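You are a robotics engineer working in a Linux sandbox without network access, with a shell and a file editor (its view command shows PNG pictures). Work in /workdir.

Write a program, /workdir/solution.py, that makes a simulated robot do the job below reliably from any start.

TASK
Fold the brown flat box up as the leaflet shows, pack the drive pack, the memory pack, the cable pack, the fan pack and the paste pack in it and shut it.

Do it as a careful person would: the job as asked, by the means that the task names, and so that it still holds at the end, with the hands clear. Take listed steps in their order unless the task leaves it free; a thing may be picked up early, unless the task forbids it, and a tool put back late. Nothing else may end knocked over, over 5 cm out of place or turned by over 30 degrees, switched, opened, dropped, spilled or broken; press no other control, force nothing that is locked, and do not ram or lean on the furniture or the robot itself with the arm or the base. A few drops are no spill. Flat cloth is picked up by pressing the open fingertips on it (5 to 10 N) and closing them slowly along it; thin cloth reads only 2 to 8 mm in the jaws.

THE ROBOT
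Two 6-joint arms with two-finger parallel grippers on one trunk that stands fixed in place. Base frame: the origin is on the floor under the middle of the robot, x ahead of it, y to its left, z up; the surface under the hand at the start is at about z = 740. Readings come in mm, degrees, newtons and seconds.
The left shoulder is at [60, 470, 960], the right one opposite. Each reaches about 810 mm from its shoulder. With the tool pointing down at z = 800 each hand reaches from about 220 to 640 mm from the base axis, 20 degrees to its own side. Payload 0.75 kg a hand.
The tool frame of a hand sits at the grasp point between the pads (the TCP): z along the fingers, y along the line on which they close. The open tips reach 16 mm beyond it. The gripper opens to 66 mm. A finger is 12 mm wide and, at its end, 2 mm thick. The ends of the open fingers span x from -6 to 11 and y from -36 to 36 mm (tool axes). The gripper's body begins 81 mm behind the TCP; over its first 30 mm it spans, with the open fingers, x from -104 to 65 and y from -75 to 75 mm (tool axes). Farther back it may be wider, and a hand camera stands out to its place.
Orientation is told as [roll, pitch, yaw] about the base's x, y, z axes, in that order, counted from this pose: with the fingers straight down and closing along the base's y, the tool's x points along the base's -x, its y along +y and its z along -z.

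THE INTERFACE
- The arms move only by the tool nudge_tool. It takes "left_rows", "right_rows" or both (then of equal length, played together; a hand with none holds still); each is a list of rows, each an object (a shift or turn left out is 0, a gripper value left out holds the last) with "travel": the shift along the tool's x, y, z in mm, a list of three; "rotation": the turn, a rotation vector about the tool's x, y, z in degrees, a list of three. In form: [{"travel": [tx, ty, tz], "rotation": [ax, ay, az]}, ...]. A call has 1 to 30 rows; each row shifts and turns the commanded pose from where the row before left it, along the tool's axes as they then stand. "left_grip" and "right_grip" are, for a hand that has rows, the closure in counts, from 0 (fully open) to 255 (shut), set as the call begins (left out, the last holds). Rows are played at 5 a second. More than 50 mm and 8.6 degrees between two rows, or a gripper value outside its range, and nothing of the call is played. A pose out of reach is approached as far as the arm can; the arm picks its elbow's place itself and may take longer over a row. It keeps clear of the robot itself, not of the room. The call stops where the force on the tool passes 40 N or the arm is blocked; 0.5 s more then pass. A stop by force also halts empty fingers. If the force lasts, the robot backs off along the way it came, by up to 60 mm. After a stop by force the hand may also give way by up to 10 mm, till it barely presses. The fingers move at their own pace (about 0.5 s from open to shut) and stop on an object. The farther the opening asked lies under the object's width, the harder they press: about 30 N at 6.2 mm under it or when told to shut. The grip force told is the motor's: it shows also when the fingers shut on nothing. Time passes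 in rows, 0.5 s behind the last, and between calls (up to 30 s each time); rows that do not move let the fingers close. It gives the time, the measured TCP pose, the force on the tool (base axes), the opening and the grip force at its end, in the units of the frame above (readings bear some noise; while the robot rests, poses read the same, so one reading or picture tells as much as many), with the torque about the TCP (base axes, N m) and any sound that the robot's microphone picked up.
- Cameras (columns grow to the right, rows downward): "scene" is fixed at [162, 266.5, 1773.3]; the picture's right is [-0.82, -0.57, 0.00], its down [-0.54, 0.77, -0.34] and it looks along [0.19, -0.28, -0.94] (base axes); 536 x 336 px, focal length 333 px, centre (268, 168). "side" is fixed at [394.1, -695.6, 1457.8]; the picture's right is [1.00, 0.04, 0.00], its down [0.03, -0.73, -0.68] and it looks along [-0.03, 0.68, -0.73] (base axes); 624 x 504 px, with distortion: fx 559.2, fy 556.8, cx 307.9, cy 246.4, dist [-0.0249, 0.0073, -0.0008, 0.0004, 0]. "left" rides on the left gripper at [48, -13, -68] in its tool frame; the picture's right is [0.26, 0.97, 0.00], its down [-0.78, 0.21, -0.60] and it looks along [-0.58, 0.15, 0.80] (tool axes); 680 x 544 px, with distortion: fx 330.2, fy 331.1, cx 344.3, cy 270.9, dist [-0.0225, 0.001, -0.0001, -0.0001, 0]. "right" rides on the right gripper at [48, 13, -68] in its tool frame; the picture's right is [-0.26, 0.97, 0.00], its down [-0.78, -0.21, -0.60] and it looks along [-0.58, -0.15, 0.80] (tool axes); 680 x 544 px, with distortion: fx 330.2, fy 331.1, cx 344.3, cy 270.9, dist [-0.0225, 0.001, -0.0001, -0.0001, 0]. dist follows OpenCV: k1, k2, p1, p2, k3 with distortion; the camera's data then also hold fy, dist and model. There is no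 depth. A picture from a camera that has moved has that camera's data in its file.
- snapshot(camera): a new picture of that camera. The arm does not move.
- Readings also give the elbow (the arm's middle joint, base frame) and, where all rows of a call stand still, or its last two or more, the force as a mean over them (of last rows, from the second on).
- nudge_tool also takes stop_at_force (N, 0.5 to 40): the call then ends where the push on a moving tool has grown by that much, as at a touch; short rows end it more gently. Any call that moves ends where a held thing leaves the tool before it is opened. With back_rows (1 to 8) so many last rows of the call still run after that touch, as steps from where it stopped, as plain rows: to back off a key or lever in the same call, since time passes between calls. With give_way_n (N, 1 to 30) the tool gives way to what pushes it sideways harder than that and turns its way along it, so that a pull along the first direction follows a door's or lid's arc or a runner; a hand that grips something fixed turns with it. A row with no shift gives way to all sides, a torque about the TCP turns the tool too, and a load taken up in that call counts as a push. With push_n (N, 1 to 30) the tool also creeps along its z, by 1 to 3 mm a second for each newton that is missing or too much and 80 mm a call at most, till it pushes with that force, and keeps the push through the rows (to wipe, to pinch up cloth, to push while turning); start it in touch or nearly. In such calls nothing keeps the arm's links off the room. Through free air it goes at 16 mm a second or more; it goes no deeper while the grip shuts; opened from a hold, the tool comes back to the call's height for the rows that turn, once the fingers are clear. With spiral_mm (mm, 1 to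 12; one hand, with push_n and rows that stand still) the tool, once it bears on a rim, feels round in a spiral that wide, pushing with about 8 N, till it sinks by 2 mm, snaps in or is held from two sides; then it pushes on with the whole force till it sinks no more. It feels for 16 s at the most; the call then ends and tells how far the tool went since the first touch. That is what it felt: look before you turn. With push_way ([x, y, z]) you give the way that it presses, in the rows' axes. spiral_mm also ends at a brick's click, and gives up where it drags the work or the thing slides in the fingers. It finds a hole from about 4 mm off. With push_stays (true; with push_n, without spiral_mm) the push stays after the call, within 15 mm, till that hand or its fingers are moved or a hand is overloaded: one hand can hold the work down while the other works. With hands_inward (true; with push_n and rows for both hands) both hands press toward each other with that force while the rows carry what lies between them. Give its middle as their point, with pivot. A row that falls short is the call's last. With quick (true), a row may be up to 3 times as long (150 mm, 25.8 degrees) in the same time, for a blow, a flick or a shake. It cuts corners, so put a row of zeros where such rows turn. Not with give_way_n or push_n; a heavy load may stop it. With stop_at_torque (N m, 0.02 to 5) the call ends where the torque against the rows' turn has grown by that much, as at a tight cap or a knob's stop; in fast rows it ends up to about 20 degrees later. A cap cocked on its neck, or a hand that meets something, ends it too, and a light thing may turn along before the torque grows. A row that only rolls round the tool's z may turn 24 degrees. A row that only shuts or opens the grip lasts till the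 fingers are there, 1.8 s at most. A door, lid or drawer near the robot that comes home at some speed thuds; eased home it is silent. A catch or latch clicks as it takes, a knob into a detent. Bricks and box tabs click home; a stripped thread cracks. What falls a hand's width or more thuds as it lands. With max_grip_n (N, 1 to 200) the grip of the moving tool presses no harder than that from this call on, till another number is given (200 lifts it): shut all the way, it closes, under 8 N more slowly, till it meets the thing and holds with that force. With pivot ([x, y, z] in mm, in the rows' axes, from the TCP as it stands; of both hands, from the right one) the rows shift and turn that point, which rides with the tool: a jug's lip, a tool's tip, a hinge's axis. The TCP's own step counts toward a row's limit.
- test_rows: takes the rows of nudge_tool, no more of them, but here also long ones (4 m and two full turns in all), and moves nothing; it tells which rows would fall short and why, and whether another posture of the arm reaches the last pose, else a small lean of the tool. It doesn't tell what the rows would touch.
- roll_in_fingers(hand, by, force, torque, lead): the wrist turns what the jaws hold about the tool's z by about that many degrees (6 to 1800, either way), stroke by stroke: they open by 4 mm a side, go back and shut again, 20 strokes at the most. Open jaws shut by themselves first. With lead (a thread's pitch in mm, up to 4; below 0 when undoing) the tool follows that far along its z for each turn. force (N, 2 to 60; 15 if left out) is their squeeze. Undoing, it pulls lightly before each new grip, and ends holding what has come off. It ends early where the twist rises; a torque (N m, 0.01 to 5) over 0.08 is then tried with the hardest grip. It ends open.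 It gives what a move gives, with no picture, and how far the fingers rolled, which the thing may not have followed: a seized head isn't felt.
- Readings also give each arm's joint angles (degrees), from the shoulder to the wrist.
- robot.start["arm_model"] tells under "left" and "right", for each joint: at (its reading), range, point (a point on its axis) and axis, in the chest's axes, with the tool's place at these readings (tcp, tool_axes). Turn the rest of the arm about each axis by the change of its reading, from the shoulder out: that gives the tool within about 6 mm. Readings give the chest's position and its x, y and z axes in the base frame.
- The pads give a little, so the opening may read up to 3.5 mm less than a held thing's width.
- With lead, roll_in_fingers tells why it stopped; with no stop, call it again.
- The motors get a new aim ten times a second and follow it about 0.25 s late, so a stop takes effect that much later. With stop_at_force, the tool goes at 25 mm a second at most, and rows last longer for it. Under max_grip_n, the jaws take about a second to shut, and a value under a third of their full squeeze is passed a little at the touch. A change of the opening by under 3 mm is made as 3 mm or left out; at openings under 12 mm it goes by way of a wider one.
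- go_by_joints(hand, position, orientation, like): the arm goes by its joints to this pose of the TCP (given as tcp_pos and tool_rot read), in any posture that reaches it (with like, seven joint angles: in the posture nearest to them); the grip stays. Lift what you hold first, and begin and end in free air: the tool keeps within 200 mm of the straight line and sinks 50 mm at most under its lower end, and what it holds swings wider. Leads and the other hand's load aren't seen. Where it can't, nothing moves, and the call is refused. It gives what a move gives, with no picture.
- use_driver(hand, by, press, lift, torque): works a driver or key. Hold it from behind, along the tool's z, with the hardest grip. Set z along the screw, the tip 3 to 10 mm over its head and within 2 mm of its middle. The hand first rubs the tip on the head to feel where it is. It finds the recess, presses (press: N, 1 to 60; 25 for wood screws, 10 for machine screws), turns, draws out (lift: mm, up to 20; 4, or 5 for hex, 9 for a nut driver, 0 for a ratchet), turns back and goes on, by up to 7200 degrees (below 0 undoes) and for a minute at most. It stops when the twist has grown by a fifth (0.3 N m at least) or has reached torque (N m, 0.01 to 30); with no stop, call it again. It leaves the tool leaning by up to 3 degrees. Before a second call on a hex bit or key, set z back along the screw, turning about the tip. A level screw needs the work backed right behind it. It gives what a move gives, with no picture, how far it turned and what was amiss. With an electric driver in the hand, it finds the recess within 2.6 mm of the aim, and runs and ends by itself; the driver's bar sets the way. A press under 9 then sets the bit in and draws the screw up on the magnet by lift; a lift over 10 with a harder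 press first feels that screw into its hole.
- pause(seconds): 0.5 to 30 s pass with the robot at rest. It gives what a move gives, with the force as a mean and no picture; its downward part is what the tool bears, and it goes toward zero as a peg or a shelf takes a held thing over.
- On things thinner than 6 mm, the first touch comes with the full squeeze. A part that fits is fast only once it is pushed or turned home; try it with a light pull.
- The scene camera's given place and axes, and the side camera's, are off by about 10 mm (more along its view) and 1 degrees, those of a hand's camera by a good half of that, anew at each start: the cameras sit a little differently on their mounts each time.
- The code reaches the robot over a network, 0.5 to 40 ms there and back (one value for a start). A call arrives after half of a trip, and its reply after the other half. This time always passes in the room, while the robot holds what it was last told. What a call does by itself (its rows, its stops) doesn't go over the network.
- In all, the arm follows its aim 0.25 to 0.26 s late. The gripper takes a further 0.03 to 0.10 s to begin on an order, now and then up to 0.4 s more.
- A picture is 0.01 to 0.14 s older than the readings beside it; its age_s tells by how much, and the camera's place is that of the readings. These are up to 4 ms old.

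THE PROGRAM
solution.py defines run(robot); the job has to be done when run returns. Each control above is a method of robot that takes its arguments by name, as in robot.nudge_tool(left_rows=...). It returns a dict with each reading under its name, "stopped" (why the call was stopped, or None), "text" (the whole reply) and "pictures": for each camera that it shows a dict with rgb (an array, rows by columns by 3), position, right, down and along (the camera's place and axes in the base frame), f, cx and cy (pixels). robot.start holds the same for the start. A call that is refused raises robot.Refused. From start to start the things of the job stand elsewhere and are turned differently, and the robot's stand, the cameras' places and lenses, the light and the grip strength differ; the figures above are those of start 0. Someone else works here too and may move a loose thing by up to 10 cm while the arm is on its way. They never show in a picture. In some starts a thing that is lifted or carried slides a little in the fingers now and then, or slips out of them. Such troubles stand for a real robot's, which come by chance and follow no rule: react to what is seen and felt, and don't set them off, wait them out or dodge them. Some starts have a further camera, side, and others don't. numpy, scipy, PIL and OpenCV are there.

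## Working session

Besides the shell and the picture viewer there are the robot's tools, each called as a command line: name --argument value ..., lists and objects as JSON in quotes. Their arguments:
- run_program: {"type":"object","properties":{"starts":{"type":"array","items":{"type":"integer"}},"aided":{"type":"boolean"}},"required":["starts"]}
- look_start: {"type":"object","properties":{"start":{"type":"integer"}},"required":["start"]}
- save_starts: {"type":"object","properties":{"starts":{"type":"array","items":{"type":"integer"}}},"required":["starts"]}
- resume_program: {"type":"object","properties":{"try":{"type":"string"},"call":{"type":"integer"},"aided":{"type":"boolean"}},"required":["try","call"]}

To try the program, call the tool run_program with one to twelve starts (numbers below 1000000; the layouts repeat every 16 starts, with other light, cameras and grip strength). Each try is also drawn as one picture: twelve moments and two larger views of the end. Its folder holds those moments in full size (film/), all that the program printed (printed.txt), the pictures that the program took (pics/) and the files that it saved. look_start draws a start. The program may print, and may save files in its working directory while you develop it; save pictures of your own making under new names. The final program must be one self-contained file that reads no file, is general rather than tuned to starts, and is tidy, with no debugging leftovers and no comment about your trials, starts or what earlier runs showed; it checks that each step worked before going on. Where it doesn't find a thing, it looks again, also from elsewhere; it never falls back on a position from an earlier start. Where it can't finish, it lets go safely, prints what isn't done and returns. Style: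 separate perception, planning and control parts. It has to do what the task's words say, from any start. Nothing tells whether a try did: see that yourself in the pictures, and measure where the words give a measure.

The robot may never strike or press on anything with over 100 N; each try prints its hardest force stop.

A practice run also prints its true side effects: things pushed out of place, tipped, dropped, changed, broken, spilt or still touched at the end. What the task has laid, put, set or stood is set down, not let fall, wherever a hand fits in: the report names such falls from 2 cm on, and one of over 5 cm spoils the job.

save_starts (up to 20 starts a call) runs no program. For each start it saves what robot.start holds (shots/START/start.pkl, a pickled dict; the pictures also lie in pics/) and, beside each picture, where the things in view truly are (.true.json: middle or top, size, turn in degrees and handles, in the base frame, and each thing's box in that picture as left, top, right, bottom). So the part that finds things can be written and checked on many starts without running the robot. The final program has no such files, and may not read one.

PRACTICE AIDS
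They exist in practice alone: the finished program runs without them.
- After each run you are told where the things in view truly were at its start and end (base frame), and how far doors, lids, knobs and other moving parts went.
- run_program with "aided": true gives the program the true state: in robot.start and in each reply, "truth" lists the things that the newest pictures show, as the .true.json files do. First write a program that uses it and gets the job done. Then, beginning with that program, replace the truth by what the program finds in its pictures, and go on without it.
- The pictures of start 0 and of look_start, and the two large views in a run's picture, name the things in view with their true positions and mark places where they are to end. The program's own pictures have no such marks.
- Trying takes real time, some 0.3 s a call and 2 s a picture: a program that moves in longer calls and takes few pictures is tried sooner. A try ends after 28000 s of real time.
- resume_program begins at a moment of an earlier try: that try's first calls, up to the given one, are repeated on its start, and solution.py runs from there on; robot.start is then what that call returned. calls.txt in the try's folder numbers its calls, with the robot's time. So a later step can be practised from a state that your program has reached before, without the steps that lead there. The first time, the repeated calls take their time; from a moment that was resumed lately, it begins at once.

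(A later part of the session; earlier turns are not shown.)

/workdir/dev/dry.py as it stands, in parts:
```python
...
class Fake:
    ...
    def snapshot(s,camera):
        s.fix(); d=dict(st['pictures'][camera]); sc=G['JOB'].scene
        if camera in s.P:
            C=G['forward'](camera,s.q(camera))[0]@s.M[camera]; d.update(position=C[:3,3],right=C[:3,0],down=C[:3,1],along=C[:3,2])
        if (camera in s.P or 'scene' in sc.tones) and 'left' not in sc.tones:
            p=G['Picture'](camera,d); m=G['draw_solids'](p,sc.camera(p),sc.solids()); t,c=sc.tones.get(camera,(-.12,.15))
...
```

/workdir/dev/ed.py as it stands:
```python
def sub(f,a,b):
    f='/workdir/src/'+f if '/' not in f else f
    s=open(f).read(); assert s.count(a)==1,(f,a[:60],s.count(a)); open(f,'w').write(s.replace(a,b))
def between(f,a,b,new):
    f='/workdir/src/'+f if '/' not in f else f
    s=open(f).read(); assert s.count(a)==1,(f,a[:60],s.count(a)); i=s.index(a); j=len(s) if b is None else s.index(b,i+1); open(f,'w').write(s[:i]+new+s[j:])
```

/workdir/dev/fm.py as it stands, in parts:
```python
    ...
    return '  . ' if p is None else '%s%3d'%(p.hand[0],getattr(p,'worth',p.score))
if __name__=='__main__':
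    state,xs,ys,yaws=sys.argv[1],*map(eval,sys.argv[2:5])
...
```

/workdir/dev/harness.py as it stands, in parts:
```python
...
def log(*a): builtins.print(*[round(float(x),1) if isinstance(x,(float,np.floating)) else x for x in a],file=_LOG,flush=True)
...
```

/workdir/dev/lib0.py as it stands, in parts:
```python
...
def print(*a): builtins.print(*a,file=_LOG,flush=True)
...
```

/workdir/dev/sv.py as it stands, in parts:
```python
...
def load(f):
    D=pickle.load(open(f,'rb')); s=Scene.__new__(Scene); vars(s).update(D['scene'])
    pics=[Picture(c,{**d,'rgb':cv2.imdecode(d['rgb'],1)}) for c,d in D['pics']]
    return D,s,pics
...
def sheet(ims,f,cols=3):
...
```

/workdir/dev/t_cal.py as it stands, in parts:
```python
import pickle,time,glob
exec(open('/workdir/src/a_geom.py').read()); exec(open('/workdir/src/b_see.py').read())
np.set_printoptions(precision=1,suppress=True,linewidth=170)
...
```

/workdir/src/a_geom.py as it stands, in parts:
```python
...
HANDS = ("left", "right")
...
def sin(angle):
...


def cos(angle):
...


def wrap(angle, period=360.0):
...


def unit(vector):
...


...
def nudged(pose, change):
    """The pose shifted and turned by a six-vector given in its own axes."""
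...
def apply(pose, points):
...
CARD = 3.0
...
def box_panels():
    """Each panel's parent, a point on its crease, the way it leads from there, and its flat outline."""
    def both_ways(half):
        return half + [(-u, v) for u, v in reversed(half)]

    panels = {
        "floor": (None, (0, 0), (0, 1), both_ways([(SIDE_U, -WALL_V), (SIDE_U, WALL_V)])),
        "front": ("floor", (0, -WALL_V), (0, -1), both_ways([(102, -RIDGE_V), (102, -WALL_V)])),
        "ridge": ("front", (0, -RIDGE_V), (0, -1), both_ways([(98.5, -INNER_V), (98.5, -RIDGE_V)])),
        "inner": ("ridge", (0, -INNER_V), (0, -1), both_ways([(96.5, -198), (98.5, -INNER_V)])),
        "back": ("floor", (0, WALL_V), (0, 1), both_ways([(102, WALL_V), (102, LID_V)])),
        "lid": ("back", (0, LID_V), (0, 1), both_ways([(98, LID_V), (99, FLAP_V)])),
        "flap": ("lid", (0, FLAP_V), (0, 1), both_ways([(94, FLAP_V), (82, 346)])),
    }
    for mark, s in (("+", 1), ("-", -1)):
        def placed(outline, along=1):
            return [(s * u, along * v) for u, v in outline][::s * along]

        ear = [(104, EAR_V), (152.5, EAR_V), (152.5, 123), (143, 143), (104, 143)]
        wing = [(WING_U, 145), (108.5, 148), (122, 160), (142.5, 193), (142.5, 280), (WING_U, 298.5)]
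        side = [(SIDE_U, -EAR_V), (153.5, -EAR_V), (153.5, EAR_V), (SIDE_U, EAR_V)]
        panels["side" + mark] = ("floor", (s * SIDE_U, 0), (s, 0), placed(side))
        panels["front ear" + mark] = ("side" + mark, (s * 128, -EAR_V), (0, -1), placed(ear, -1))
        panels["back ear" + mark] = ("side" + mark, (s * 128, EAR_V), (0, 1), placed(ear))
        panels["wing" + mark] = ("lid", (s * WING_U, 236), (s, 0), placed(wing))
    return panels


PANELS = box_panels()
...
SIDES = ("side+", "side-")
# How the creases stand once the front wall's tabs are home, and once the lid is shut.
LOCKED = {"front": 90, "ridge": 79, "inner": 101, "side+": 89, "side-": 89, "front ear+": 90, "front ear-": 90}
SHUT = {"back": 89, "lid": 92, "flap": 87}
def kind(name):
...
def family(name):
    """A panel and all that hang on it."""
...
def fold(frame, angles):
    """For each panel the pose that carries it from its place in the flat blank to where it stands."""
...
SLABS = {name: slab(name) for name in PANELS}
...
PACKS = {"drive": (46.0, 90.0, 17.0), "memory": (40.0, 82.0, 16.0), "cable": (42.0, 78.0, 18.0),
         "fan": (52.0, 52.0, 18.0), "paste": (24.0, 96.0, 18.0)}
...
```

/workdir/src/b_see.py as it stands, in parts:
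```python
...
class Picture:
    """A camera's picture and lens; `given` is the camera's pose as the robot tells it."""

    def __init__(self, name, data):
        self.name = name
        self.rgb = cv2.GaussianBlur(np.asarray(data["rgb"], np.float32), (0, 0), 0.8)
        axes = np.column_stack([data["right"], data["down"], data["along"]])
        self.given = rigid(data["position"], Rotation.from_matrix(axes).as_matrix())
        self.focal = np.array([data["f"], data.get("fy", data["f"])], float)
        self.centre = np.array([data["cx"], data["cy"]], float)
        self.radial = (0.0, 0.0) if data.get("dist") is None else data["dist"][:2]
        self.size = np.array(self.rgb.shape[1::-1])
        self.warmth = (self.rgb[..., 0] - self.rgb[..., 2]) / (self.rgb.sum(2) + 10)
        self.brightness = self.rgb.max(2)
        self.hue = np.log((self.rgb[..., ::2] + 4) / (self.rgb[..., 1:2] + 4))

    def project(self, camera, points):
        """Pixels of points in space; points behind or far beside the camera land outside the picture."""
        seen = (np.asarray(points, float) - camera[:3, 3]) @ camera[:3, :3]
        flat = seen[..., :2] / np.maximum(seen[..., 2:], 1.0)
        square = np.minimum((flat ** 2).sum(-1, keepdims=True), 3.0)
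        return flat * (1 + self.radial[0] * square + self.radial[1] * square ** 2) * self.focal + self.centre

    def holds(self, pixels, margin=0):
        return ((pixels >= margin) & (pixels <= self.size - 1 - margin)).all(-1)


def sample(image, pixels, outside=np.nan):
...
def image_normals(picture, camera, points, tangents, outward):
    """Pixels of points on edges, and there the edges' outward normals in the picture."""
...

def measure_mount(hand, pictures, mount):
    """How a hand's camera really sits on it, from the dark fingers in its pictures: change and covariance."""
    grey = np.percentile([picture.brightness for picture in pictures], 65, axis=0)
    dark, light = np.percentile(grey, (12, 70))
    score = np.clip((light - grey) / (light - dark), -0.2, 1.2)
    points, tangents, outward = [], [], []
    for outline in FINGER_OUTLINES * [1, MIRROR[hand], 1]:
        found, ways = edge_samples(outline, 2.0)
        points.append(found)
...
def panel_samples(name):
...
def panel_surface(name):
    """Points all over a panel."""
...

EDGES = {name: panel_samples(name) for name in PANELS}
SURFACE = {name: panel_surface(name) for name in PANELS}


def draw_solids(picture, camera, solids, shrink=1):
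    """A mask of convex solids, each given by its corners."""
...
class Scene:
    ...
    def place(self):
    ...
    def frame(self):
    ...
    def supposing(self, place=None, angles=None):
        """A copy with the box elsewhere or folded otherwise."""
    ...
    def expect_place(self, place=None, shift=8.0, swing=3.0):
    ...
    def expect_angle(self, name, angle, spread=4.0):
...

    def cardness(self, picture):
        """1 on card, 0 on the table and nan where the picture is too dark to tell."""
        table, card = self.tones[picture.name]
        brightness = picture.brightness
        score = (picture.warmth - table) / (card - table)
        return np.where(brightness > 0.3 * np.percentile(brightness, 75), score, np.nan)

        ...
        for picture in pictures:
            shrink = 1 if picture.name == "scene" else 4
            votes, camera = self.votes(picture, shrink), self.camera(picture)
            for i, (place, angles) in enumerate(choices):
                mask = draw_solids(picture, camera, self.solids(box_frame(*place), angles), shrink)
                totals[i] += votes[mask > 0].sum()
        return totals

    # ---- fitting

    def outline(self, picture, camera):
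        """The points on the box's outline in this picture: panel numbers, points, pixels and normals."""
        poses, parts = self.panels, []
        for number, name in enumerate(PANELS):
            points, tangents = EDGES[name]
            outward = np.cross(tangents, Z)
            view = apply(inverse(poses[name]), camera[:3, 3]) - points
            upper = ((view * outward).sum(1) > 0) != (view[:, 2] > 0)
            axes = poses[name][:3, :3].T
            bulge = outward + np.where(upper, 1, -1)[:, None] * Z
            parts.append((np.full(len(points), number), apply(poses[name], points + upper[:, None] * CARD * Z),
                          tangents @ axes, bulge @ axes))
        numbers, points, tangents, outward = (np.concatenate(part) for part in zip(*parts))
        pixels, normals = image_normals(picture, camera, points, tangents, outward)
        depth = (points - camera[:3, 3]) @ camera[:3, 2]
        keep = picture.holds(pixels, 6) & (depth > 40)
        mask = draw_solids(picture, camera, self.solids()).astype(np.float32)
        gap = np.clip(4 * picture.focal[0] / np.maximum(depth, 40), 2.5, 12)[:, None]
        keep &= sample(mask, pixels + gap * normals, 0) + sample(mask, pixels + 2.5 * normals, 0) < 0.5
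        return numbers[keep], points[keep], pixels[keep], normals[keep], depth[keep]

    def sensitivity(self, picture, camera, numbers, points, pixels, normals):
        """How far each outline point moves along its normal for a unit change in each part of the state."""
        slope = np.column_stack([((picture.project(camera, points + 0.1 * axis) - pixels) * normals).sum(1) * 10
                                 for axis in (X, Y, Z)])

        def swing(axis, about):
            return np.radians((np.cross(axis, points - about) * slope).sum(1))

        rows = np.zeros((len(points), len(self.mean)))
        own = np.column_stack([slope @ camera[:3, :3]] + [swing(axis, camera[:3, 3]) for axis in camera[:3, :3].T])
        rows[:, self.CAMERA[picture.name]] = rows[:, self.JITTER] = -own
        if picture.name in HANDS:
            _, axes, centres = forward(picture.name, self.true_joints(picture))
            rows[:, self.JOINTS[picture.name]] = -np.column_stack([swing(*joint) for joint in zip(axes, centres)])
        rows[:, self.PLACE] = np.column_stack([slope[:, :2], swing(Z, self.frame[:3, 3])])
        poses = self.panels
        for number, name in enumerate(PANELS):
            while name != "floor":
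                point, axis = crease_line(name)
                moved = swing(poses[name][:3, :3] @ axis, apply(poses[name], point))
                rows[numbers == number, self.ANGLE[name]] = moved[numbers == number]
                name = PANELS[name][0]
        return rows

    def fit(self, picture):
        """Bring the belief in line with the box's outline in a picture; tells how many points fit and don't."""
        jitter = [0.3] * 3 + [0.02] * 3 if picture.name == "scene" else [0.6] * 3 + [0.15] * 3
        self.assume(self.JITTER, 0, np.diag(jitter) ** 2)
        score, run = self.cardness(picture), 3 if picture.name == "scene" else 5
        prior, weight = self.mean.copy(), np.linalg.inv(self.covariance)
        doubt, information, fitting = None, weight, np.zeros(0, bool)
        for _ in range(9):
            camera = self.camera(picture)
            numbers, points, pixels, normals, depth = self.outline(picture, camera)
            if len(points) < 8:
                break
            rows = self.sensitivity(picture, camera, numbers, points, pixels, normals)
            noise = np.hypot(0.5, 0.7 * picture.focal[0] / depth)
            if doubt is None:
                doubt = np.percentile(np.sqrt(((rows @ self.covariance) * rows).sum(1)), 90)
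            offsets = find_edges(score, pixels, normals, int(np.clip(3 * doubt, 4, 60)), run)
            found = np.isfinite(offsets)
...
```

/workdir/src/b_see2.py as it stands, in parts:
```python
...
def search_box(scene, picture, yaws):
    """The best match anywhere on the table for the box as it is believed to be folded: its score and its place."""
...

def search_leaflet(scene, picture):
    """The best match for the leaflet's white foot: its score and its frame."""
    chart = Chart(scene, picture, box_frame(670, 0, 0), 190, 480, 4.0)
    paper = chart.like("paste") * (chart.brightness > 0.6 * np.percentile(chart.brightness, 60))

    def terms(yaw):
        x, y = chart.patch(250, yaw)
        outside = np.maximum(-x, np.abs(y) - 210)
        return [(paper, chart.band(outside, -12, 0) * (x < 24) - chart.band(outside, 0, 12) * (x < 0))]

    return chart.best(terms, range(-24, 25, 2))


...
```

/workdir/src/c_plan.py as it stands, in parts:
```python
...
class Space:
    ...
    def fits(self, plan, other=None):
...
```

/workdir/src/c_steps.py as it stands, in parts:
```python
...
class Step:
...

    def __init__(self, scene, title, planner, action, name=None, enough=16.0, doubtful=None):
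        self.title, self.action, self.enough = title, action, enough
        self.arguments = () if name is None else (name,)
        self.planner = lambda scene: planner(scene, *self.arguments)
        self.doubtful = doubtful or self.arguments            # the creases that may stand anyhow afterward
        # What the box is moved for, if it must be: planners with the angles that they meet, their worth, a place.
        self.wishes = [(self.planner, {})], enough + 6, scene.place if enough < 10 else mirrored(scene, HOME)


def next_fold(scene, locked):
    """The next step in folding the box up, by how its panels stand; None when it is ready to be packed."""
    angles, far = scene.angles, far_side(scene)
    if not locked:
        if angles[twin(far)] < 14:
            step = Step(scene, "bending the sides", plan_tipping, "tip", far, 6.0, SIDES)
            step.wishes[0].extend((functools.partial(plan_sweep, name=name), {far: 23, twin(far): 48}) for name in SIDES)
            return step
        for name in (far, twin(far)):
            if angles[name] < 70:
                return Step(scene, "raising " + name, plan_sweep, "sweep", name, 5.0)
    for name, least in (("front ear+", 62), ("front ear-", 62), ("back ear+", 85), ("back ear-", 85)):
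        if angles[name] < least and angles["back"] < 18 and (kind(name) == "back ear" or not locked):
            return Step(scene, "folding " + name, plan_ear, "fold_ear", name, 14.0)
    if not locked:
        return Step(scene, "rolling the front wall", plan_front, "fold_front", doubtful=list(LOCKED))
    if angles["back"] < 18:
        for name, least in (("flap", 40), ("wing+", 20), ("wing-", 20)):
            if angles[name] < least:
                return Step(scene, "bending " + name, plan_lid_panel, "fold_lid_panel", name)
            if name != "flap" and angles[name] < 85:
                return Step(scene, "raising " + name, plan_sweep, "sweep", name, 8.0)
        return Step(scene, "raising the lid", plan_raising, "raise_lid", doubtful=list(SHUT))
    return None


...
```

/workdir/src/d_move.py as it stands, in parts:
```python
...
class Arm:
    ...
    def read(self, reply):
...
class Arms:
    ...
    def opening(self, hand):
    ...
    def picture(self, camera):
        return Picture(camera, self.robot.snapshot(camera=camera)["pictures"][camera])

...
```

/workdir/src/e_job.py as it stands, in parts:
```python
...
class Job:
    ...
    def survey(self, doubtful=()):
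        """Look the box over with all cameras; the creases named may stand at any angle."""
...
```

View /workdir/v/a.png

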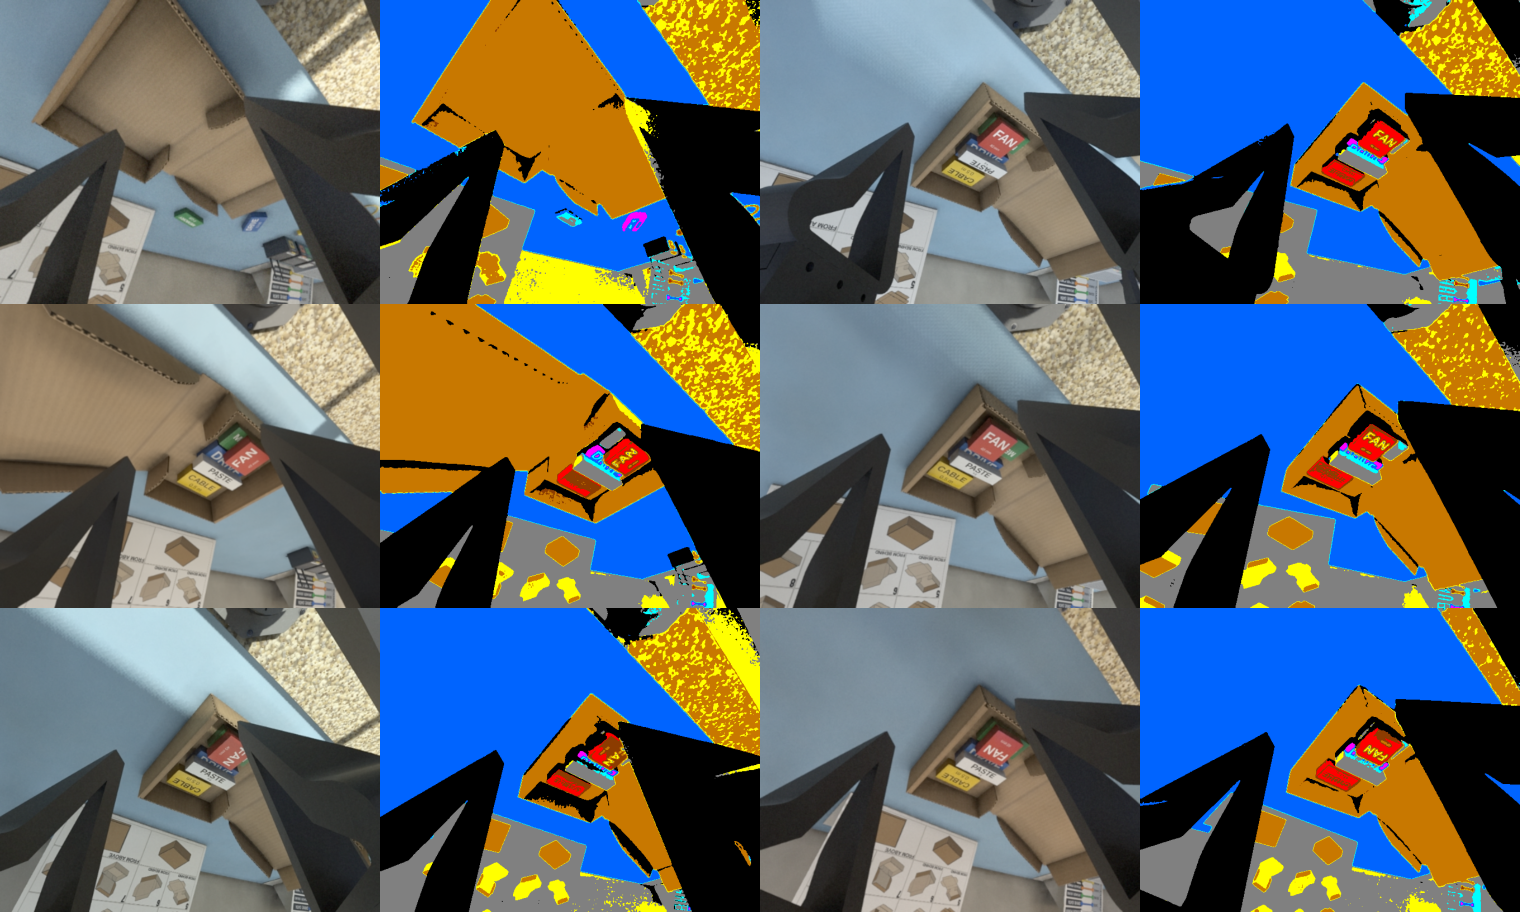

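```bash
cd /workdir
python3 - <<'E'
exec(open('/workdir/dev/ed.py').read())
sub('b_see.py','''    """A camera's picture and lens; `given` is the camera's pose as the robot tells it."""

    def __init__(self, name, data):
        self.name = name
''','''    """A camera's picture and lens; `given` is the camera's pose as the robot tells it."""

    def __init__(self, name, data, in_hand=()):
        self.name = name
        self.in_hand = in_hand                        # solids, in the tool's frame, that stand in the view
        self.layers = None
''')
sub('b_see.py','''def measure_mount(hand''','''def hand_solids(opening, pack=None):
    """Solids round the fingers and the pack between them, in the tool's frame."""
    finger = [(x, opening / 2 + y, z) for xs, ys, z in (((-4, 12), (-3, 5), 18), ((-32, 30), (-12, 46), -56))
              for x in xs for y in ys]
    solids = [np.array(finger) * [1, side, 1] for side in (1, -1)]
    if pack is not None:
        width, length, _ = PACKS[pack]
        solids.append(np.array(list(itertools.product((-length / 2 - 10, length / 2 + 14), (-width / 2 - 3, width / 2 + 3), (-12, 32)))))
    return solids


def measure_mount(hand''')
sub('b_see.py','''EDGES = {name: panel_samples(name) for name in PANELS}
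SURFACE = {name: panel_surface(name) for name in PANELS}
''','''def cut_edges(name):
    """Points on the edges of a panel that are no creases, and the edges' directions there."""
    points, ways = EDGES[name]
    free = np.ones(len(points), bool)
    for hinged in (other for other in CREASES if name in (other, PANELS[other][0])):
        _, point, way, _ = PANELS[hinged]
        free &= np.abs((points[:, :2] - point) @ way) > 1
    return points[free] + Z * CARD / 2, ways[free]


def borders(name):
    """Six rows (a, b, c), with a u + b v + c below zero all over the panel."""
    corners = SLABS[name][:len(SLABS[name]) // 2]
    outward = unit(np.cross(np.roll(corners, -1, 0) - corners, Z))
    return np.resize(np.column_stack([outward[:, :2], -(outward * corners).sum(1)]), (6, 3))


EDGES = {name: panel_samples(name) for name in PANELS}
SURFACE = {name: panel_surface(name) for name in PANELS}
CUTS = {name: cut_edges(name) for name in PANELS}
BORDERS = np.array([borders(name) for name in PANELS])


def in_sight(poses, eye, points):
    """Which of these points no panel hides from the eye."""
    into = np.linalg.inv([poses[name] for name in PANELS]).transpose(0, 2, 1)
    start = (np.r_[eye, 1] @ into)[:, None]
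    way = (points - eye) @ into[:, :3]
    share = (CARD / 2 - start[..., 2]) / (way[..., 2] + 1e-9)
    crossing = (start + share[..., None] * way)[..., [0, 1, 3]]
    inside = (crossing @ BORDERS.transpose(0, 2, 1) < 0).all(-1)
    return ~(inside & (share > 0) & (share < 0.985)).any(0)
''')
between('b_see.py','    def cardness(self, picture):','    # ---- fitting','''    def layers(self, picture):
        """How much a picture looks like card (1) or table (0), nan where it can't be told; and masks of sure card and table."""
        if picture.layers is None:
            table, card = self.tones[picture.name]
            score = (picture.warmth - table) / (card - table)
            light = picture.brightness / np.percentile(picture.brightness, 75)
            if picture.in_hand:
                mount = nudged(self.mount[picture.name], self.mean[self.CAMERA[picture.name]])
                light[draw_solids(picture, mount, picture.in_hand) > 0] = 0
            sure = [((np.abs(score - value) < 0.28) & (light > least)).astype(np.float32) for value, least in ((1.02, 0.1), (0, 0.3))]
            picture.layers = np.where((light > 0.3) & (score < 1.45), score, np.nan), *sure
        return picture.layers

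    def agreement(self, pictures, choices):
        """For each choice of angles: how well the box so folded covers the card seen in the pictures, and no table."""
        totals = np.zeros(len(choices))
        for picture in pictures:
            shrink = 1 if picture.name == "scene" else 4
            _, card, table = self.layers(picture)
            votes = cv2.resize(card - 2 * table, tuple(picture.size // shrink), interpolation=cv2.INTER_AREA)
            camera = self.camera(picture)
            for i, angles in enumerate(choices):
                totals[i] += votes[draw_solids(picture, camera, self.solids(None, angles), shrink) > 0].sum()
        return totals

    def misfit(self, pictures, names=PANELS):
        """The share of these panels at whose believed place the pictures show bare table."""
        poses, shares = self.panels, []
        points = np.vstack([apply(poses[name], SURFACE[name]) for name in names])
        wrong = right = 0.0
        for picture in pictures:
            _, card, table = self.layers(picture)
            pixels = picture.project(self.camera(picture), points)
            margin = 3 if picture.name == "scene" else 9
            wrong += sample(cv2.erode(table, np.ones((margin, margin))), pixels, 0).sum()
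            right += sample(card, pixels, 0).sum()
        return wrong / (wrong + right + 30)

    def support(self, pictures, names, choices):
        """For each choice of angles: how many points on these panels' edges show an edge, less those that show none."""
        totals, cameras = np.zeros(len(choices)), [self.camera(picture) for picture in pictures]
        for i, angles in enumerate(choices):
            poses = fold(self.frame, {**self.angles, **angles})
            points = np.vstack([apply(poses[name], CUTS[name][0]) for name in names])
            ways = np.vstack([CUTS[name][1] @ poses[name][:3, :3].T for name in names])
            for picture, camera in zip(pictures, cameras):
                _, card, table = self.layers(picture)
                pixels, normals = image_normals(picture, camera, points, ways, ways)
                pace, weight = (0.6, 0.5) if picture.name == "scene" else (1.5, 1.0)
                across = pixels[:, None] + pace * np.arange(-3, 4)[:, None] * normals[:, None]
                blue, brown = sample(table, across, 0), sample(card, across, 0)
                known = ((blue + brown)[:, [0, -1]] > 0.5).all(1) & in_sight(poses, camera[:3, 3], points)
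                shade, warmth = np.log(sample(picture.brightness, across, 0) + 8), sample(picture.warmth, across, 0)
                step = (np.abs(shade[:, 3:-1] - shade[:, 1:-3]) * (brown.max(1, keepdims=True) > 0.5)
                        + 2 * np.abs(warmth[:, 3:-1] - warmth[:, 1:-3])).max(1)
                marks = np.clip((step - 0.04) / 0.12, 0, 1) - 0.45 - (blue.min(1) > 0.5)
                totals[i] += weight * marks[known].sum()
        return totals

''')
sub('b_see.py','''    def outline(self, picture, camera):
        """The points on the box's outline in this picture: panel numbers, points, pixels and normals."""''','''    def outline(self, picture, camera, without):
        """The points on the box's outline in this picture: panel numbers, points, pixels and normals."""''')
sub('b_see.py','''        keep = picture.holds(pixels, 6) & (depth > 40)
''','''        keep = picture.holds(pixels, 6) & (depth > 40) & ~np.isin(list(PANELS), list(without))[numbers]
''')
sub('b_see.py','def fit(self, picture):','def fit(self, picture, without=()):')
sub('b_see.py','score, run = self.cardness(picture), 3','score, run = self.layers(picture)[0], 3')
sub('b_see.py','self.outline(picture, camera)','self.outline(picture, camera, without)')
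sub('d_move.py','''        return Picture(camera, self.robot.snapshot(camera=camera)["pictures"][camera])''','''        in_hand = hand_solids(self.opening(camera), self.scene.carried.get(camera)) if camera in HANDS else ()
        return Picture(camera, self.robot.snapshot(camera=camera)["pictures"][camera], in_hand)''')
sub('/workdir/dev/sv.py','''pics=[Picture(c,{**d,'rgb':cv2.imdecode(d['rgb'],1)}) for c,d in D['pics']]''','''pics=[Picture(c,{**d,'rgb':cv2.imdecode(d['rgb'],1)},hand_solids(*((PACKS[s.carried[c]][0],s.carried[c]) if c in s.carried else (d.get('opening',66),))) if c in HANDS else ()) for c,d in D['pics']]''')
E
cat > /tmp/a.py <<'E'
exec(open('/workdir/dev/sv.py').read())
ims=[]
fs=sorted(glob.glob('/workdir/runs/060_start21/d_*over.pkl'))[-4:]+sorted(glob.glob('/workdir/runs/060_start19/d_*survey.pkl'))[-3:-2]
for f in fs:
    D,s,p=load(f)
    for q in p[:2]:
        im=(255*(q.rgb[...,::-1]/255)**.5).astype(np.uint8); m=draw_solids(q,nudged(s.mount[q.name],s.mean[s.CAMERA[q.name]]),q.in_hand)
        cv2.drawContours(im,cv2.findContours(m,cv2.RETR_LIST,cv2.CHAIN_APPROX_NONE)[0],-1,(0,255,255),1); ims.append(cv2.resize(im,(440,352),interpolation=cv2.INTER_AREA))
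sheet(ims,'/workdir/v/a.png',3)
E
python3 /tmp/a.py
```

```text
(no output)
```

View /workdir/v/a.png

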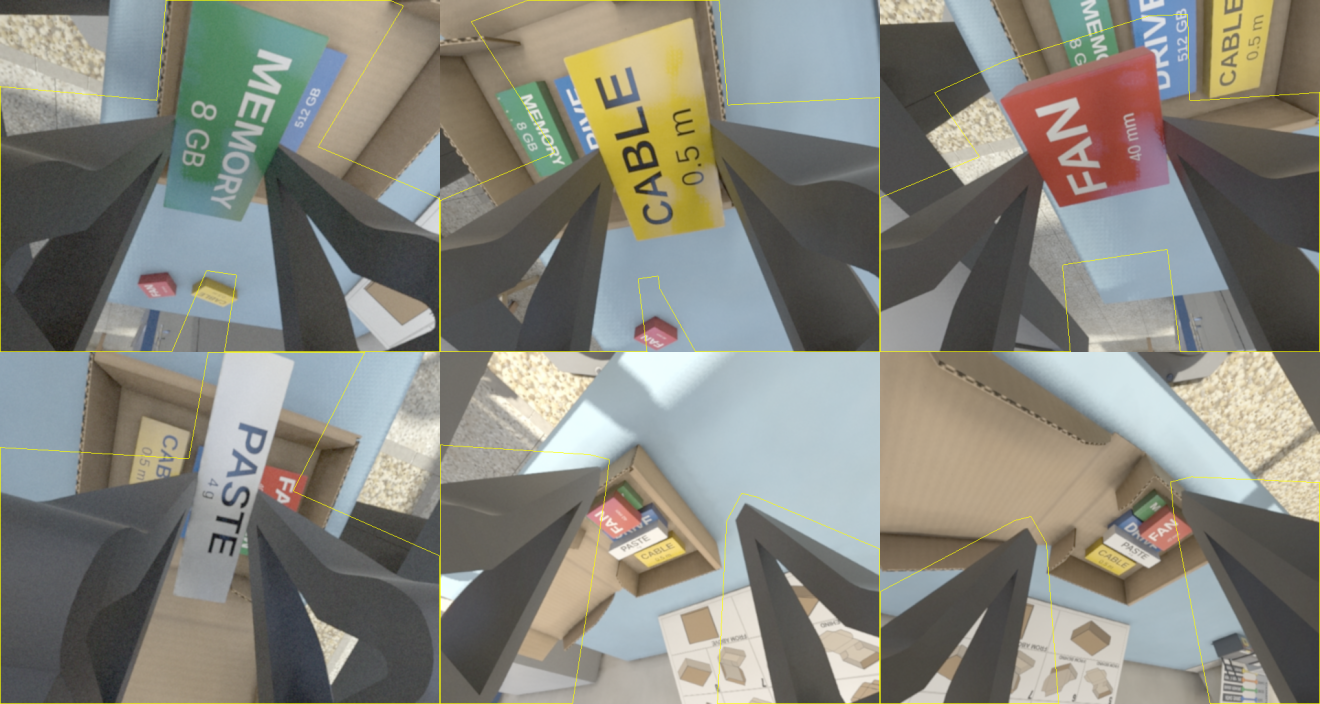

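```bash
cd /workdir; python3 - <<'E'
exec(open('/workdir/dev/ed.py').read())
sub('b_see.py','(((-4, 12), (-3, 5), 18), ((-32, 30), (-12, 46), -56))','(((-3, 11), (-1.5, 4), 17), ((-26, 24), (9, 44), -56))')
sub('b_see.py','''        solids.append(np.array(list(itertools.product((-length / 2 - 10, length / 2 + 14), (-width / 2 - 3, width / 2 + 3), (-12, 32)))))
''','''        corners = itertools.product((-length / 2 - 4, length / 2 + 10), (-width / 2 - 1, width / 2 + 1), (0, 26))
        solids.append(np.array(list(corners)))
''')
sub('b_see.py','''        poses, shares = self.panels, []
''','''        poses = self.panels
''')
sub('b_see2.py','''def search_leaflet(''','''SWING = {"side": (0, 112), "front ear": (-70, 112), "back ear": (-70, 112), "wing": (0, 120), "flap": (0, 112),
         "front": (0, 94), "ridge": (0, 106), "inner": (0, 114), "back": (0, 94), "lid": (-6, 100)}
# Rough shapes that the front wall and the lid may have.
SHAPES = {"front": [{"front": front, "ridge": ridge, "inner": inner} for front in range(0, 91, 10)
                    for ridge, inner in ((0, 0), (15, 25), (30, 65), (55, 54), (79, 101))],
          "back": [{"back": back, "lid": lid} for back in range(0, 91, 9) for lid in range(0, 91, 9)] + [SHUT]}
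LOST = 0.05                       # with a greater misfit the box isn't where or how it is believed to be


def refit(scene, pictures, without=()):
    for picture in pictures:
        scene.fit(picture, without)


def read_crease(scene, pictures, name):
    """Set a crease's angle to the one at which its panel's edges show best; the expected angle is favoured."""
    index = scene.ANGLE[name]
    expected, spread = scene.mean[index], max(math.sqrt(scene.covariance[index, index]), 3.0)
    angles = np.arange(*SWING[kind(name)], 2.0)
    panels = [name] if name in SIDES else family(name)
    marks = scene.support(pictures, panels, [{name: angle} for angle in angles])
    marks = np.convolve(marks, [0.25, 0.5, 0.25], "same") - np.minimum(0.5 * ((angles - expected) / spread) ** 2, 5)
    near = angles[marks > marks.max() - 1.5]
    best = angles[marks.argmax()]
    near = near[np.abs(near - best) < 12]
    scene.expect_angle(name, near.mean(), max(near.std(), 1.5))


def read_shape(scene, pictures, root):
    """Set the creases of the front wall or the lid to the shape that fits the pictures best."""
    panels, shapes = family(root), SHAPES[root]
    trials = [scene.supposing()]
    for number in np.argsort(-scene.agreement(pictures, shapes))[:3]:
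        trials.append(scene.supposing())
        for name, angle in shapes[number].items():
            trials[-1].expect_angle(name, angle, 6)
    for trial in trials:
        refit(trial, pictures)
    marks = np.array([trial.support(pictures, panels, [{}])[0] for trial in trials])
    marks[0] += 5
    best = trials[marks.argmax()]
    scene.mean, scene.covariance = best.mean, best.covariance


def make_out(scene, pictures, doubtful):
    """Find the box's place and read these creases in the pictures, the scene camera's first; tells if all fits."""
    unsure = {kin for name in doubtful for kin in family(name)}
    sure = [name for name in PANELS if name not in unsure]
    scene.expect_place()
    refit(scene, pictures[::-1], unsure)
    if scene.misfit(pictures, sure) > LOST:
        scene.expect_place(search_box(scene, pictures[0], scene.place[2] + np.arange(-60, 61, 3))[1], 10.0, 3.0)
        refit(scene, pictures, unsure)
    for name in CREASES:
        if name in SHAPES and name in doubtful:
            read_shape(scene, pictures, name)
        elif name in unsure and kind(name) in ("side", "front ear", "back ear", "wing", "flap"):
            read_crease(scene, pictures, name)
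    refit(scene, pictures)
    return scene.misfit(pictures) < LOST


def search_leaflet(''')
E
cat > dev/ts.py <<'E'
"""ts.py pattern [mode]: make_out on recorded surveys"""
exec(open('/workdir/dev/sv.py').read())
from multiprocessing import Pool
cv2.setNumThreads(1)
def one(f):
    D,s,p=load(f); p=[p[2],p[0],p[1]]; t=time.process_time(); pl=D['place']; pre=s.angles
    if pl is None: return ''
    ok=make_out(s,p,D['doubtful']); A=s.angles; uns={k for n in D['doubtful'] for k in family(n)}
    e=np.r_[s.place[:2]-pl[:2],wrap(s.place[2]-pl[2])]
    return '%s %s ok%d mf%.3f e%s %.1fs '%(f.split('/')[-2][4:].replace('start','s'),f[-15:-11],ok,s.misfit(p),np.round(e).astype(int),time.process_time()-t)+' '.join('%s=%.0f(%s)'%(n.replace('front ear','fe').replace('back ear','be'),A[n],'%.0f'%D['angles'][n] if n in D['angles'] else '?') for n in CREASES if n in uns or abs(A[n]-D['angles'].get(n,A[n]))>6)
if __name__=='__main__':
    for r in Pool(2).imap(one,sorted(glob.glob('/workdir/runs/%s/d_*survey.pkl'%sys.argv[1]))): print(r)
E
export OMP_NUM_THREADS=1; python3 dev/ts.py '060_start2[12]' 2>&1 | cut -c1-150
```

```text
s21 0039 ok1 mf0.000 e[ 1 -1  0] 0.4s 
s21 0050 ok1 mf0.000 e[ 1 -2  0] 0.4s 
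s21 0061 ok1 mf0.001 e[ 1 -2  0] 0.4s 
s21 0088 ok1 mf0.000 e[ 2 -1  0] 0.9s side+=1(?) fe+=-1(?) be+=-1(?) side-=1(-0) fe-=-1(0) be-=-0(0)
s21 0119 ok1 mf0.002 e[ 1 -1  0] 0.9s side+=21(?) fe+=-1(?) be+=-1(?) side-=45(46) fe-=1(-0) be-=1(-0)
s21 0130 ok1 mf0.001 e[ 2 -2  0] 0.4s 
s21 0151 ok1 mf0.001 e[ 2 -1  0] 0.6s side+=91(?) fe+=-29(?) be+=-31(?)
s21 0166 ok1 mf0.003 e[ 2 -2  0] 0.4s 
s21 0189 ok1 mf0.006 e[ 3 -1  0] 0.7s side-=84(84) fe-=-30(-30) be-=-6(-6)
s21 0202 ok1 mf0.000 e[ 3 -2 -1] 0.4s 
s21 0222 ok1 mf0.000 e[ 2 -1  0] 0.5s fe+=88(?)
s21 0241 ok1 mf0.000 e[3 0 0] 0.5s fe-=87(88)
s21 0261 ok1 mf0.001 e[ 3 -1  0] 0.5s be+=93(?)
s21 0282 ok1 mf0.000 e[ 3 -1 -1] 0.5s be-=97(98)
s21 0324 ok1 mf0.000 e[ 3 -3 -1] 1.8s front=91(90) ridge=79(80) inner=101(99) side+=91(?) fe+=86(?) be+=92(?) side-=89(89) fe-=85(90) be-=98(98)
s21 0347 ok1 mf0.002 e[ 1 -2  0] 0.4s flap=56(59)
s21 0370 ok1 mf0.004 e[ 1 -1  0] 0.4s wing+=62(?)
s21 0392 ok1 mf0.002 e[ 1 -2  0] 0.4s wing+=102(?)
s21 0415 ok1 mf0.002 e[ 2 -1 -1] 0.5s wing-=58(59)
s21 0430 ok1 mf0.000 e[ 3 -2  0] 0.4s 
s21 0449 ok1 mf0.001 e[ 2 -2  0] 0.4s wing-=91(94)
s21 0470 ok1 mf0.002 e[ 2 -1  0] 1.7s back=34(?) lid=3(-0) flap=57(58) wing+=101(?) wing-=92(94)
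s21 0490 ok1 mf0.000 e[ 2 -1  1] 0.4s 
s21 0549 ok1 mf0.006 e[ 3 -1  0] 0.4s 
s21 0616 ok1 mf0.003 e[ 1 -1  1] 0.4s 
s21 0633 ok1 mf0.003 e[ 3 -2  0] 0.4s 
s21 0676 ok1 mf0.007 e[ 2 -2 -1] 1.6s back=87(89) lid=92(94) flap=87(86) wing+=63(?) wing-=97(94)
s22 0086 ok1 mf0.000 e[-3 -3 -1] 0.4s 
s22 0119 ok1 mf0.000 e[-2 -3  0] 0.9s side+=23(?) fe+=-1(?) be+=-0(?) side-=44(47) fe-=2(-0) be-=2(-0)
s22 0139 ok1 mf0.001 e[-3 -4  0] 0.6s side+=87(?) fe+=-18(-17) be+=-17(?)
s22 0158 ok1 mf0.001 e[-3 -4 -1] 0.6s side-=90(90) fe-=-29(-31) be-=-31(-31)
s22 0170 ok1 mf0.002 e[-3 -4  0] 0.4s 
s22 0189 ok1 mf0.001 e[-3 -3  0] 0.5s fe+=87(?)
s22 0208 ok1 mf0.002 e[-2 -4  0] 0.5s fe-=83(84)
s22 0228 ok1 mf0.002 e[-3 -4  0] 0.5s be+=94(?)
s22 0247 ok1 mf0.000 e[-2 -3  0] 0.5s be-=97(98)
s22 0287 ok1 mf0.000 e[-3 -5  0] 1.8s front=89(90) ridge=82(80) inner=105(99) side+=90(?) fe+=85(?) be+=94(?) side-=87(89) fe-=84(90) be-=97(98)
s22 0312 ok1 mf0.000 e[-2 -5 -1] 0.4s flap=55(59)
s22 0334 ok1 mf0.000 e[-3 -4  0] 0.4s wing+=62(?)
s22 0354 ok1 mf0.000 e[-3 -4 -1] 0.4s wing+=102(?)
s22 0376 ok1 mf0.000 e[-3 -4  0] 0.4s wing-=57(60)
s22 0389 ok1 mf0.000 e[-3 -5  0] 0.4s 
s22 0411 ok1 mf0.000 e[-3 -4  0] 0.4s wing-=90(96)
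s22 0435 ok1 mf0.000 e[-3 -4  0] 1.6s back=33(?) lid=3(-0) flap=55(58) wing+=102(?) wing-=94(96)
s22 0448 ok1 mf0.000 e[-3 -4  0] 0.4s 
s22 0465 ok1 mf0.000 e[-3 -4  0] 0.4s 
s22 0509 ok1 mf0.001 e[-2 -4  0] 0.4s 
s22 0604 ok1 mf0.001 e[-2 -4  0] 0.4s 
s22 0649 ok1 mf0.000 e[-2 -4 -1] 1.6s back=88(89) lid=90(94) flap=84(86) wing+=70(?) wing-=97(96)
```

```bash
cd /workdir; python3 - <<'E'
exec(open('/workdir/dev/ed.py').read())
sub('b_see2.py','''        elif name in unsure and kind(name) in ("side", "front ear", "back ear", "wing", "flap"):
            read_crease(scene, pictures, name)''','''        elif kind(name) in SWING and (name in doubtful or PANELS[name][0] in set(SIDES) & set(doubtful)):
            read_crease(scene, pictures, name)''')
between('b_see2.py','SWING = {','# Rough shapes','''SWING = {"side": (0, 112), "front ear": (-70, 112), "back ear": (-70, 112), "wing": (0, 120), "flap": (0, 112)}
''')
E
cat > dev/ts.py <<'E'
"""ts.py pattern [plain|move|lie]: make_out on recorded surveys; prints the doubtful cases"""
exec(open('/workdir/dev/sv.py').read())
from multiprocessing import Pool
cv2.setNumThreads(1); mode=sys.argv[2] if len(sys.argv)>2 else 'plain'
def one(f):
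    D,s,p=load(f); p=sorted(p,key=lambda q:q.name!='scene'); pl=D['place']; dbt=list(D['doubtful'] or ()); rng=np.random.default_rng(int(f[-15:-11]))
    if pl is None: return ''
    T={**s.angles,**D['angles']}
    if mode=='move': a=rng.uniform(0,360); r=rng.uniform(20,100); s.expect_place(pl+[r*cos(a),r*sin(a),rng.uniform(-35,35)])
    if mode=='lie':
        make_out(s,p,dbt); T={**s.angles,**D['angles']}; dbt=[]
        c=[(n,v) for n,v in (('side+',88),('side-',88),('front ear+',90),('front ear-',90),('back ear+',90),('back ear-',90),('wing+',92),('wing-',92),('flap',58)) if T[n]<v-25 and (('ear' not in n) or T[PANELS[n][0]]>70)]
        if T['front']<20 and T['back ear-']>70: c=[('front',0)]
        if T['wing-']>80 and T['back']<60: c=[('back',0)]
        if not c: return ''
        n,v=c[0]
        if n=='front': dbt=list(LOCKED); [s.expect_angle(k,a,1.5) for k,a in LOCKED.items()]
        elif n=='back': dbt=list(SHUT); [s.expect_angle(k,a,3) for k,a in SHUT.items()]
        else: dbt=[n]; s.expect_angle(n,v,6)
    ok=make_out(s,p,dbt); A=s.angles
    e=np.r_[s.place[:2]-pl[:2],wrap(s.place[2]-pl[2])]; ref=T if mode=='lie' else D['angles']
    bad=[n for n in CREASES if abs(A[n]-ref.get(n,A[n]))>6.5]
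    if ok and not bad and np.abs(e*[1,1,3]).max()<6.5: return 'ok'
    return '%s %s ok%d mf%.3f e%s %s '%(f.split('/')[-2].replace('start','s'),f[-15:-11],ok,s.misfit(p),np.round(e).astype(int),dbt[:1])+' '.join('%s=%.0f(%.0f)'%(n.replace('front ear','fe').replace('back ear','be'),A[n],ref[n]) for n in bad)
if __name__=='__main__':
    R=list(Pool(2).imap(one,sorted(glob.glob('/workdir/runs/%s/d_*survey.pkl'%sys.argv[1]))))
    print('\n'.join(r for r in R if r not in('','ok'))); print(mode,'ok',R.count('ok'),'of',len(R)-R.count(''))
E
export OMP_NUM_THREADS=1; python3 dev/ts.py '0[56]*' 2>&1 | cut -c1-150;  python3 dev/ts.py '060*' move 2>&1 | cut -c1-150;  python3 dev/ts.py '060*' lie 2>&1 | cut -c1-150
```

```text
054_s3 0318 ok1 mf0.000 e[-2  2  0] ['front'] ridge=38(28) inner=58(66)
054_s3 0351 ok1 mf0.000 e[-2  1  0] ['front'] front=92(16) ridge=79(30) inner=101(69)
054_s3 0404 ok1 mf0.001 e[-2  2  0] ['front'] ridge=44(29) inner=55(66)
054_s4 0245 ok1 mf0.022 e[  5 -37   0] ['front'] front=85(41) ridge=78(29) inner=101(66) be-=1(95)
054_s4 0365 ok1 mf0.001 e[ 0 -1  0] ['front'] ridge=45(29) inner=53(66)
056_s4 0260 ok1 mf0.001 e[-2 -2  0] ['front'] ridge=79(86) inner=101(93)
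056_s4 0554 ok1 mf0.005 e[-3  0  0] [] be-=98(85)
056_s4 0602 ok0 mf0.168 e[-48 196   2] ['back'] back=94(19) lid=81(-2) flap=88(58)
057_s4 0123 ok1 mf0.007 e[-2 -1  0] ['side-'] fe-=-0(-34)
057_s4 0266 ok1 mf0.044 e[  2 -31   0] ['front'] front=86(48) ridge=20(55) inner=73(54) be-=1(94)
059_s4 0551 ok1 mf0.007 e[-3 -1  0] [] flap=61(50)
059_s4 0613 ok1 mf0.010 e[-2 -1  0] ['back'] flap=67(88)
060_s16 0292 ok1 mf0.000 e[-4  2  1] ['front'] ridge=79(86) inner=101(93)
060_s17 0612 ok1 mf0.000 e[0 2 0] ['back'] wing-=95(88)
060_s19 0332 ok1 mf0.009 e[-1  2 -1] ['front'] ridge=79(87) inner=101(92)
060_s19 0601 ok1 mf0.022 e[-2  2 -1] [] flap=57(48)
060_s19 0662 ok1 mf0.000 e[-1  3  0] ['back'] flap=55(86)
060_s24 0282 ok1 mf0.000 e[-2  1  0] ['front'] fe-=83(90)
060_s24 0432 ok1 mf0.000 e[-2  2  0] ['back'] ridge=74(81)
060_s24 0624 ok1 mf0.000 e[-1  2  0] ['back'] flap=60(86)
060_s25 0284 ok1 mf0.000 e[6 0 0] ['front'] inner=101(94)
060_s25 0665 ok1 mf0.008 e[5 1 0] ['back'] flap=61(86)
plain ok 226 of 248
060_s16 0292 ok1 mf0.000 e[-4  2  1] ['front'] ridge=79(86) inner=101(93)
060_s17 0612 ok1 mf0.000 e[0 3 0] ['back'] wing-=95(88)
060_s19 0059 ok1 mf0.019 e[-51 -33 -20] [] 
060_s19 0332 ok1 mf0.009 e[-1  2 -1] ['front'] ridge=58(87) inner=108(92)
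060_s19 0601 ok1 mf0.022 e[-2  2 -1] [] flap=57(48)
060_s19 0662 ok1 mf0.000 e[0 3 0] ['back'] flap=53(86)
060_s21 0088 ok0 mf0.097 e[33 44  9] ['side+'] be-=-66(0)
060_s24 0282 ok1 mf0.000 e[-2  1  0] ['front'] fe-=83(90)
060_s24 0432 ok1 mf0.000 e[-2  2  0] ['back'] ridge=74(81)
060_s24 0624 ok1 mf0.000 e[-1  2  0] ['back'] flap=60(86)
060_s25 0284 ok1 mf0.000 e[5 0 0] ['front'] inner=101(94)
060_s25 0665 ok1 mf0.007 e[5 2 0] ['back'] flap=61(86)
move ok 153 of 165
060_s16 0230 ok1 mf0.001 e[-3  3  1] ['back ear-'] be-=0(-38)
060_s16 0250 ok1 mf0.000 e[-4  2  1] ['front'] inner=8(0)
060_s16 0292 ok1 mf0.000 e[-3  2  1] ['wing+'] ridge=79(86) inner=101(93)
060_s16 0398 ok1 mf0.000 e[-3  3  1] ['wing-'] wing-=77(59)
060_s16 0453 ok1 mf0.000 e[-2  3  1] ['back'] back=98(37) lid=82(-0) flap=80(58)
060_s17 0195 ok1 mf0.009 e[-1  4  0] ['back ear+'] be+=1(-38)
060_s17 0215 ok1 mf0.005 e[-1  5  0] ['back ear-'] be-=-0(-7)
060_s17 0299 ok1 mf0.000 e[-1  3  0] ['wing+'] ridge=73(80)
060_s17 0322 ok1 mf0.000 e[-1  3  0] ['wing+'] ridge=73(81)
060_s17 0341 ok1 mf0.000 e[-1  3  0] ['wing-'] ridge=73(81)
060_s17 0364 ok1 mf0.000 e[-1  3  0] ['wing-'] ridge=73(81)
060_s17 0376 ok1 mf0.000 e[0 3 1] ['wing-'] wing-=79(59)
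060_s17 0417 ok1 mf0.000 e[-1  3  0] ['back'] ridge=73(81) back=95(34) lid=84(-0) flap=76(59)
060_s17 0450 ok1 mf0.001 e[-1  2  1] ['back'] back=95(36) lid=84(-0) flap=82(59)
060_s17 0487 ok1 mf0.001 e[-1  2  0] ['back'] back=95(35) lid=84(-1) flap=80(59)
060_s17 0551 ok1 mf0.001 e[0 2 0] ['back'] back=96(35) lid=83(-1) flap=80(59)
060_s17 0569 ok1 mf0.002 e[0 3 0] ['back'] back=96(33) lid=83(-1) flap=80(59)
060_s19 0332 ok1 mf0.010 e[-1  2 -1] ['wing+'] ridge=78(87) inner=101(92)
060_s19 0381 ok1 mf0.001 e[-1  3  0] ['wing+'] wing+=68(59)
060_s19 0601 ok1 mf0.021 e[-1  3  0] ['back'] back=86(28) lid=94(-2) flap=61(48)
060_s19 0618 ok1 mf0.001 e[-1  2  0] ['back'] back=99(28) lid=81(-2) flap=87(48)
060_s21 0347 ok1 mf0.002 e[ 1 -2  0] ['wing+'] ridge=73(80)
060_s21 0370 ok1 mf0.004 e[ 1 -1  0] ['wing+'] ridge=72(81)
060_s21 0392 ok1 mf0.002 e[ 1 -2  0] ['wing-'] ridge=74(81)
060_s21 0415 ok1 mf0.002 e[ 2 -1 -1] ['wing-'] ridge=72(80)
060_s21 0430 ok1 mf0.000 e[ 3 -2  0] ['wing-'] wing-=76(59)
060_s21 0470 ok1 mf0.027 e[2 0 0] ['back'] flap=82(58)
060_s21 0490 ok1 mf0.000 e[ 2 -1  0] ['back'] flap=81(58)
060_s21 0549 ok1 mf0.006 e[ 3 -1  0] ['back'] flap=80(58)
060_s21 0633 ok1 mf0.003 e[ 3 -2  0] ['back'] flap=83(58)
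060_s22 0228 ok1 mf0.000 e[-3 -4  0] ['back ear-'] be-=0(-28)
060_s22 0312 ok1 mf0.000 e[-2 -5 -1] ['wing+'] inner=106(99)
060_s22 0376 ok1 mf0.000 e[-3 -4  0] ['wing-'] ridge=73(80)
060_s22 0389 ok1 mf0.000 e[-3 -5  0] ['wing-'] wing-=77(60)
060_s22 0435 ok1 mf0.000 e[-3 -3  0] ['back'] ridge=74(81)
060_s24 0307 ok1 mf0.000 e[-2  1  0] ['wing+'] ridge=73(80)
060_s24 0329 ok1 mf0.000 e[-2  2  0] ['wing+'] ridge=72(80)
060_s24 0351 ok1 mf0.000 e[-2  1 -1] ['wing-'] ridge=73(80)
060_s24 0375 ok1 mf0.000 e[-2  1 -1] ['wing-'] ridge=73(80) wing-=83(59)
060_s24 0389 ok1 mf0.000 e[-2  1  0] ['wing-'] wing-=82(59)
060_s24 0432 ok1 mf0.000 e[-1  2  0] ['back'] ridge=71(81)
060_s24 0504 ok1 mf0.008 e[-2  1  0] ['back'] back=96(34) lid=83(-1) flap=74(59)
060_s24 0565 ok1 mf0.004 e[-1  1  0] ['back'] back=93(34) lid=86(-1) flap=71(59)
060_s25 0243 ok1 mf0.000 e[5 1 0] ['front'] inner=7(-0)
060_s25 0284 ok1 mf0.000 e[6 0 0] ['wing+'] inner=101(94)
060_s25 0436 ok1 mf0.019 e[4 0 0] ['back'] flap=83(58)
060_s25 0523 ok1 mf0.004 e[ 5 -1  0] ['back'] back=98(35) lid=82(-1) flap=81(59)
060_s25 0558 ok1 mf0.004 e[ 5 -1  0] ['back'] back=96(34) lid=83(-1) flap=78(59)
lie ok 111 of 159
```

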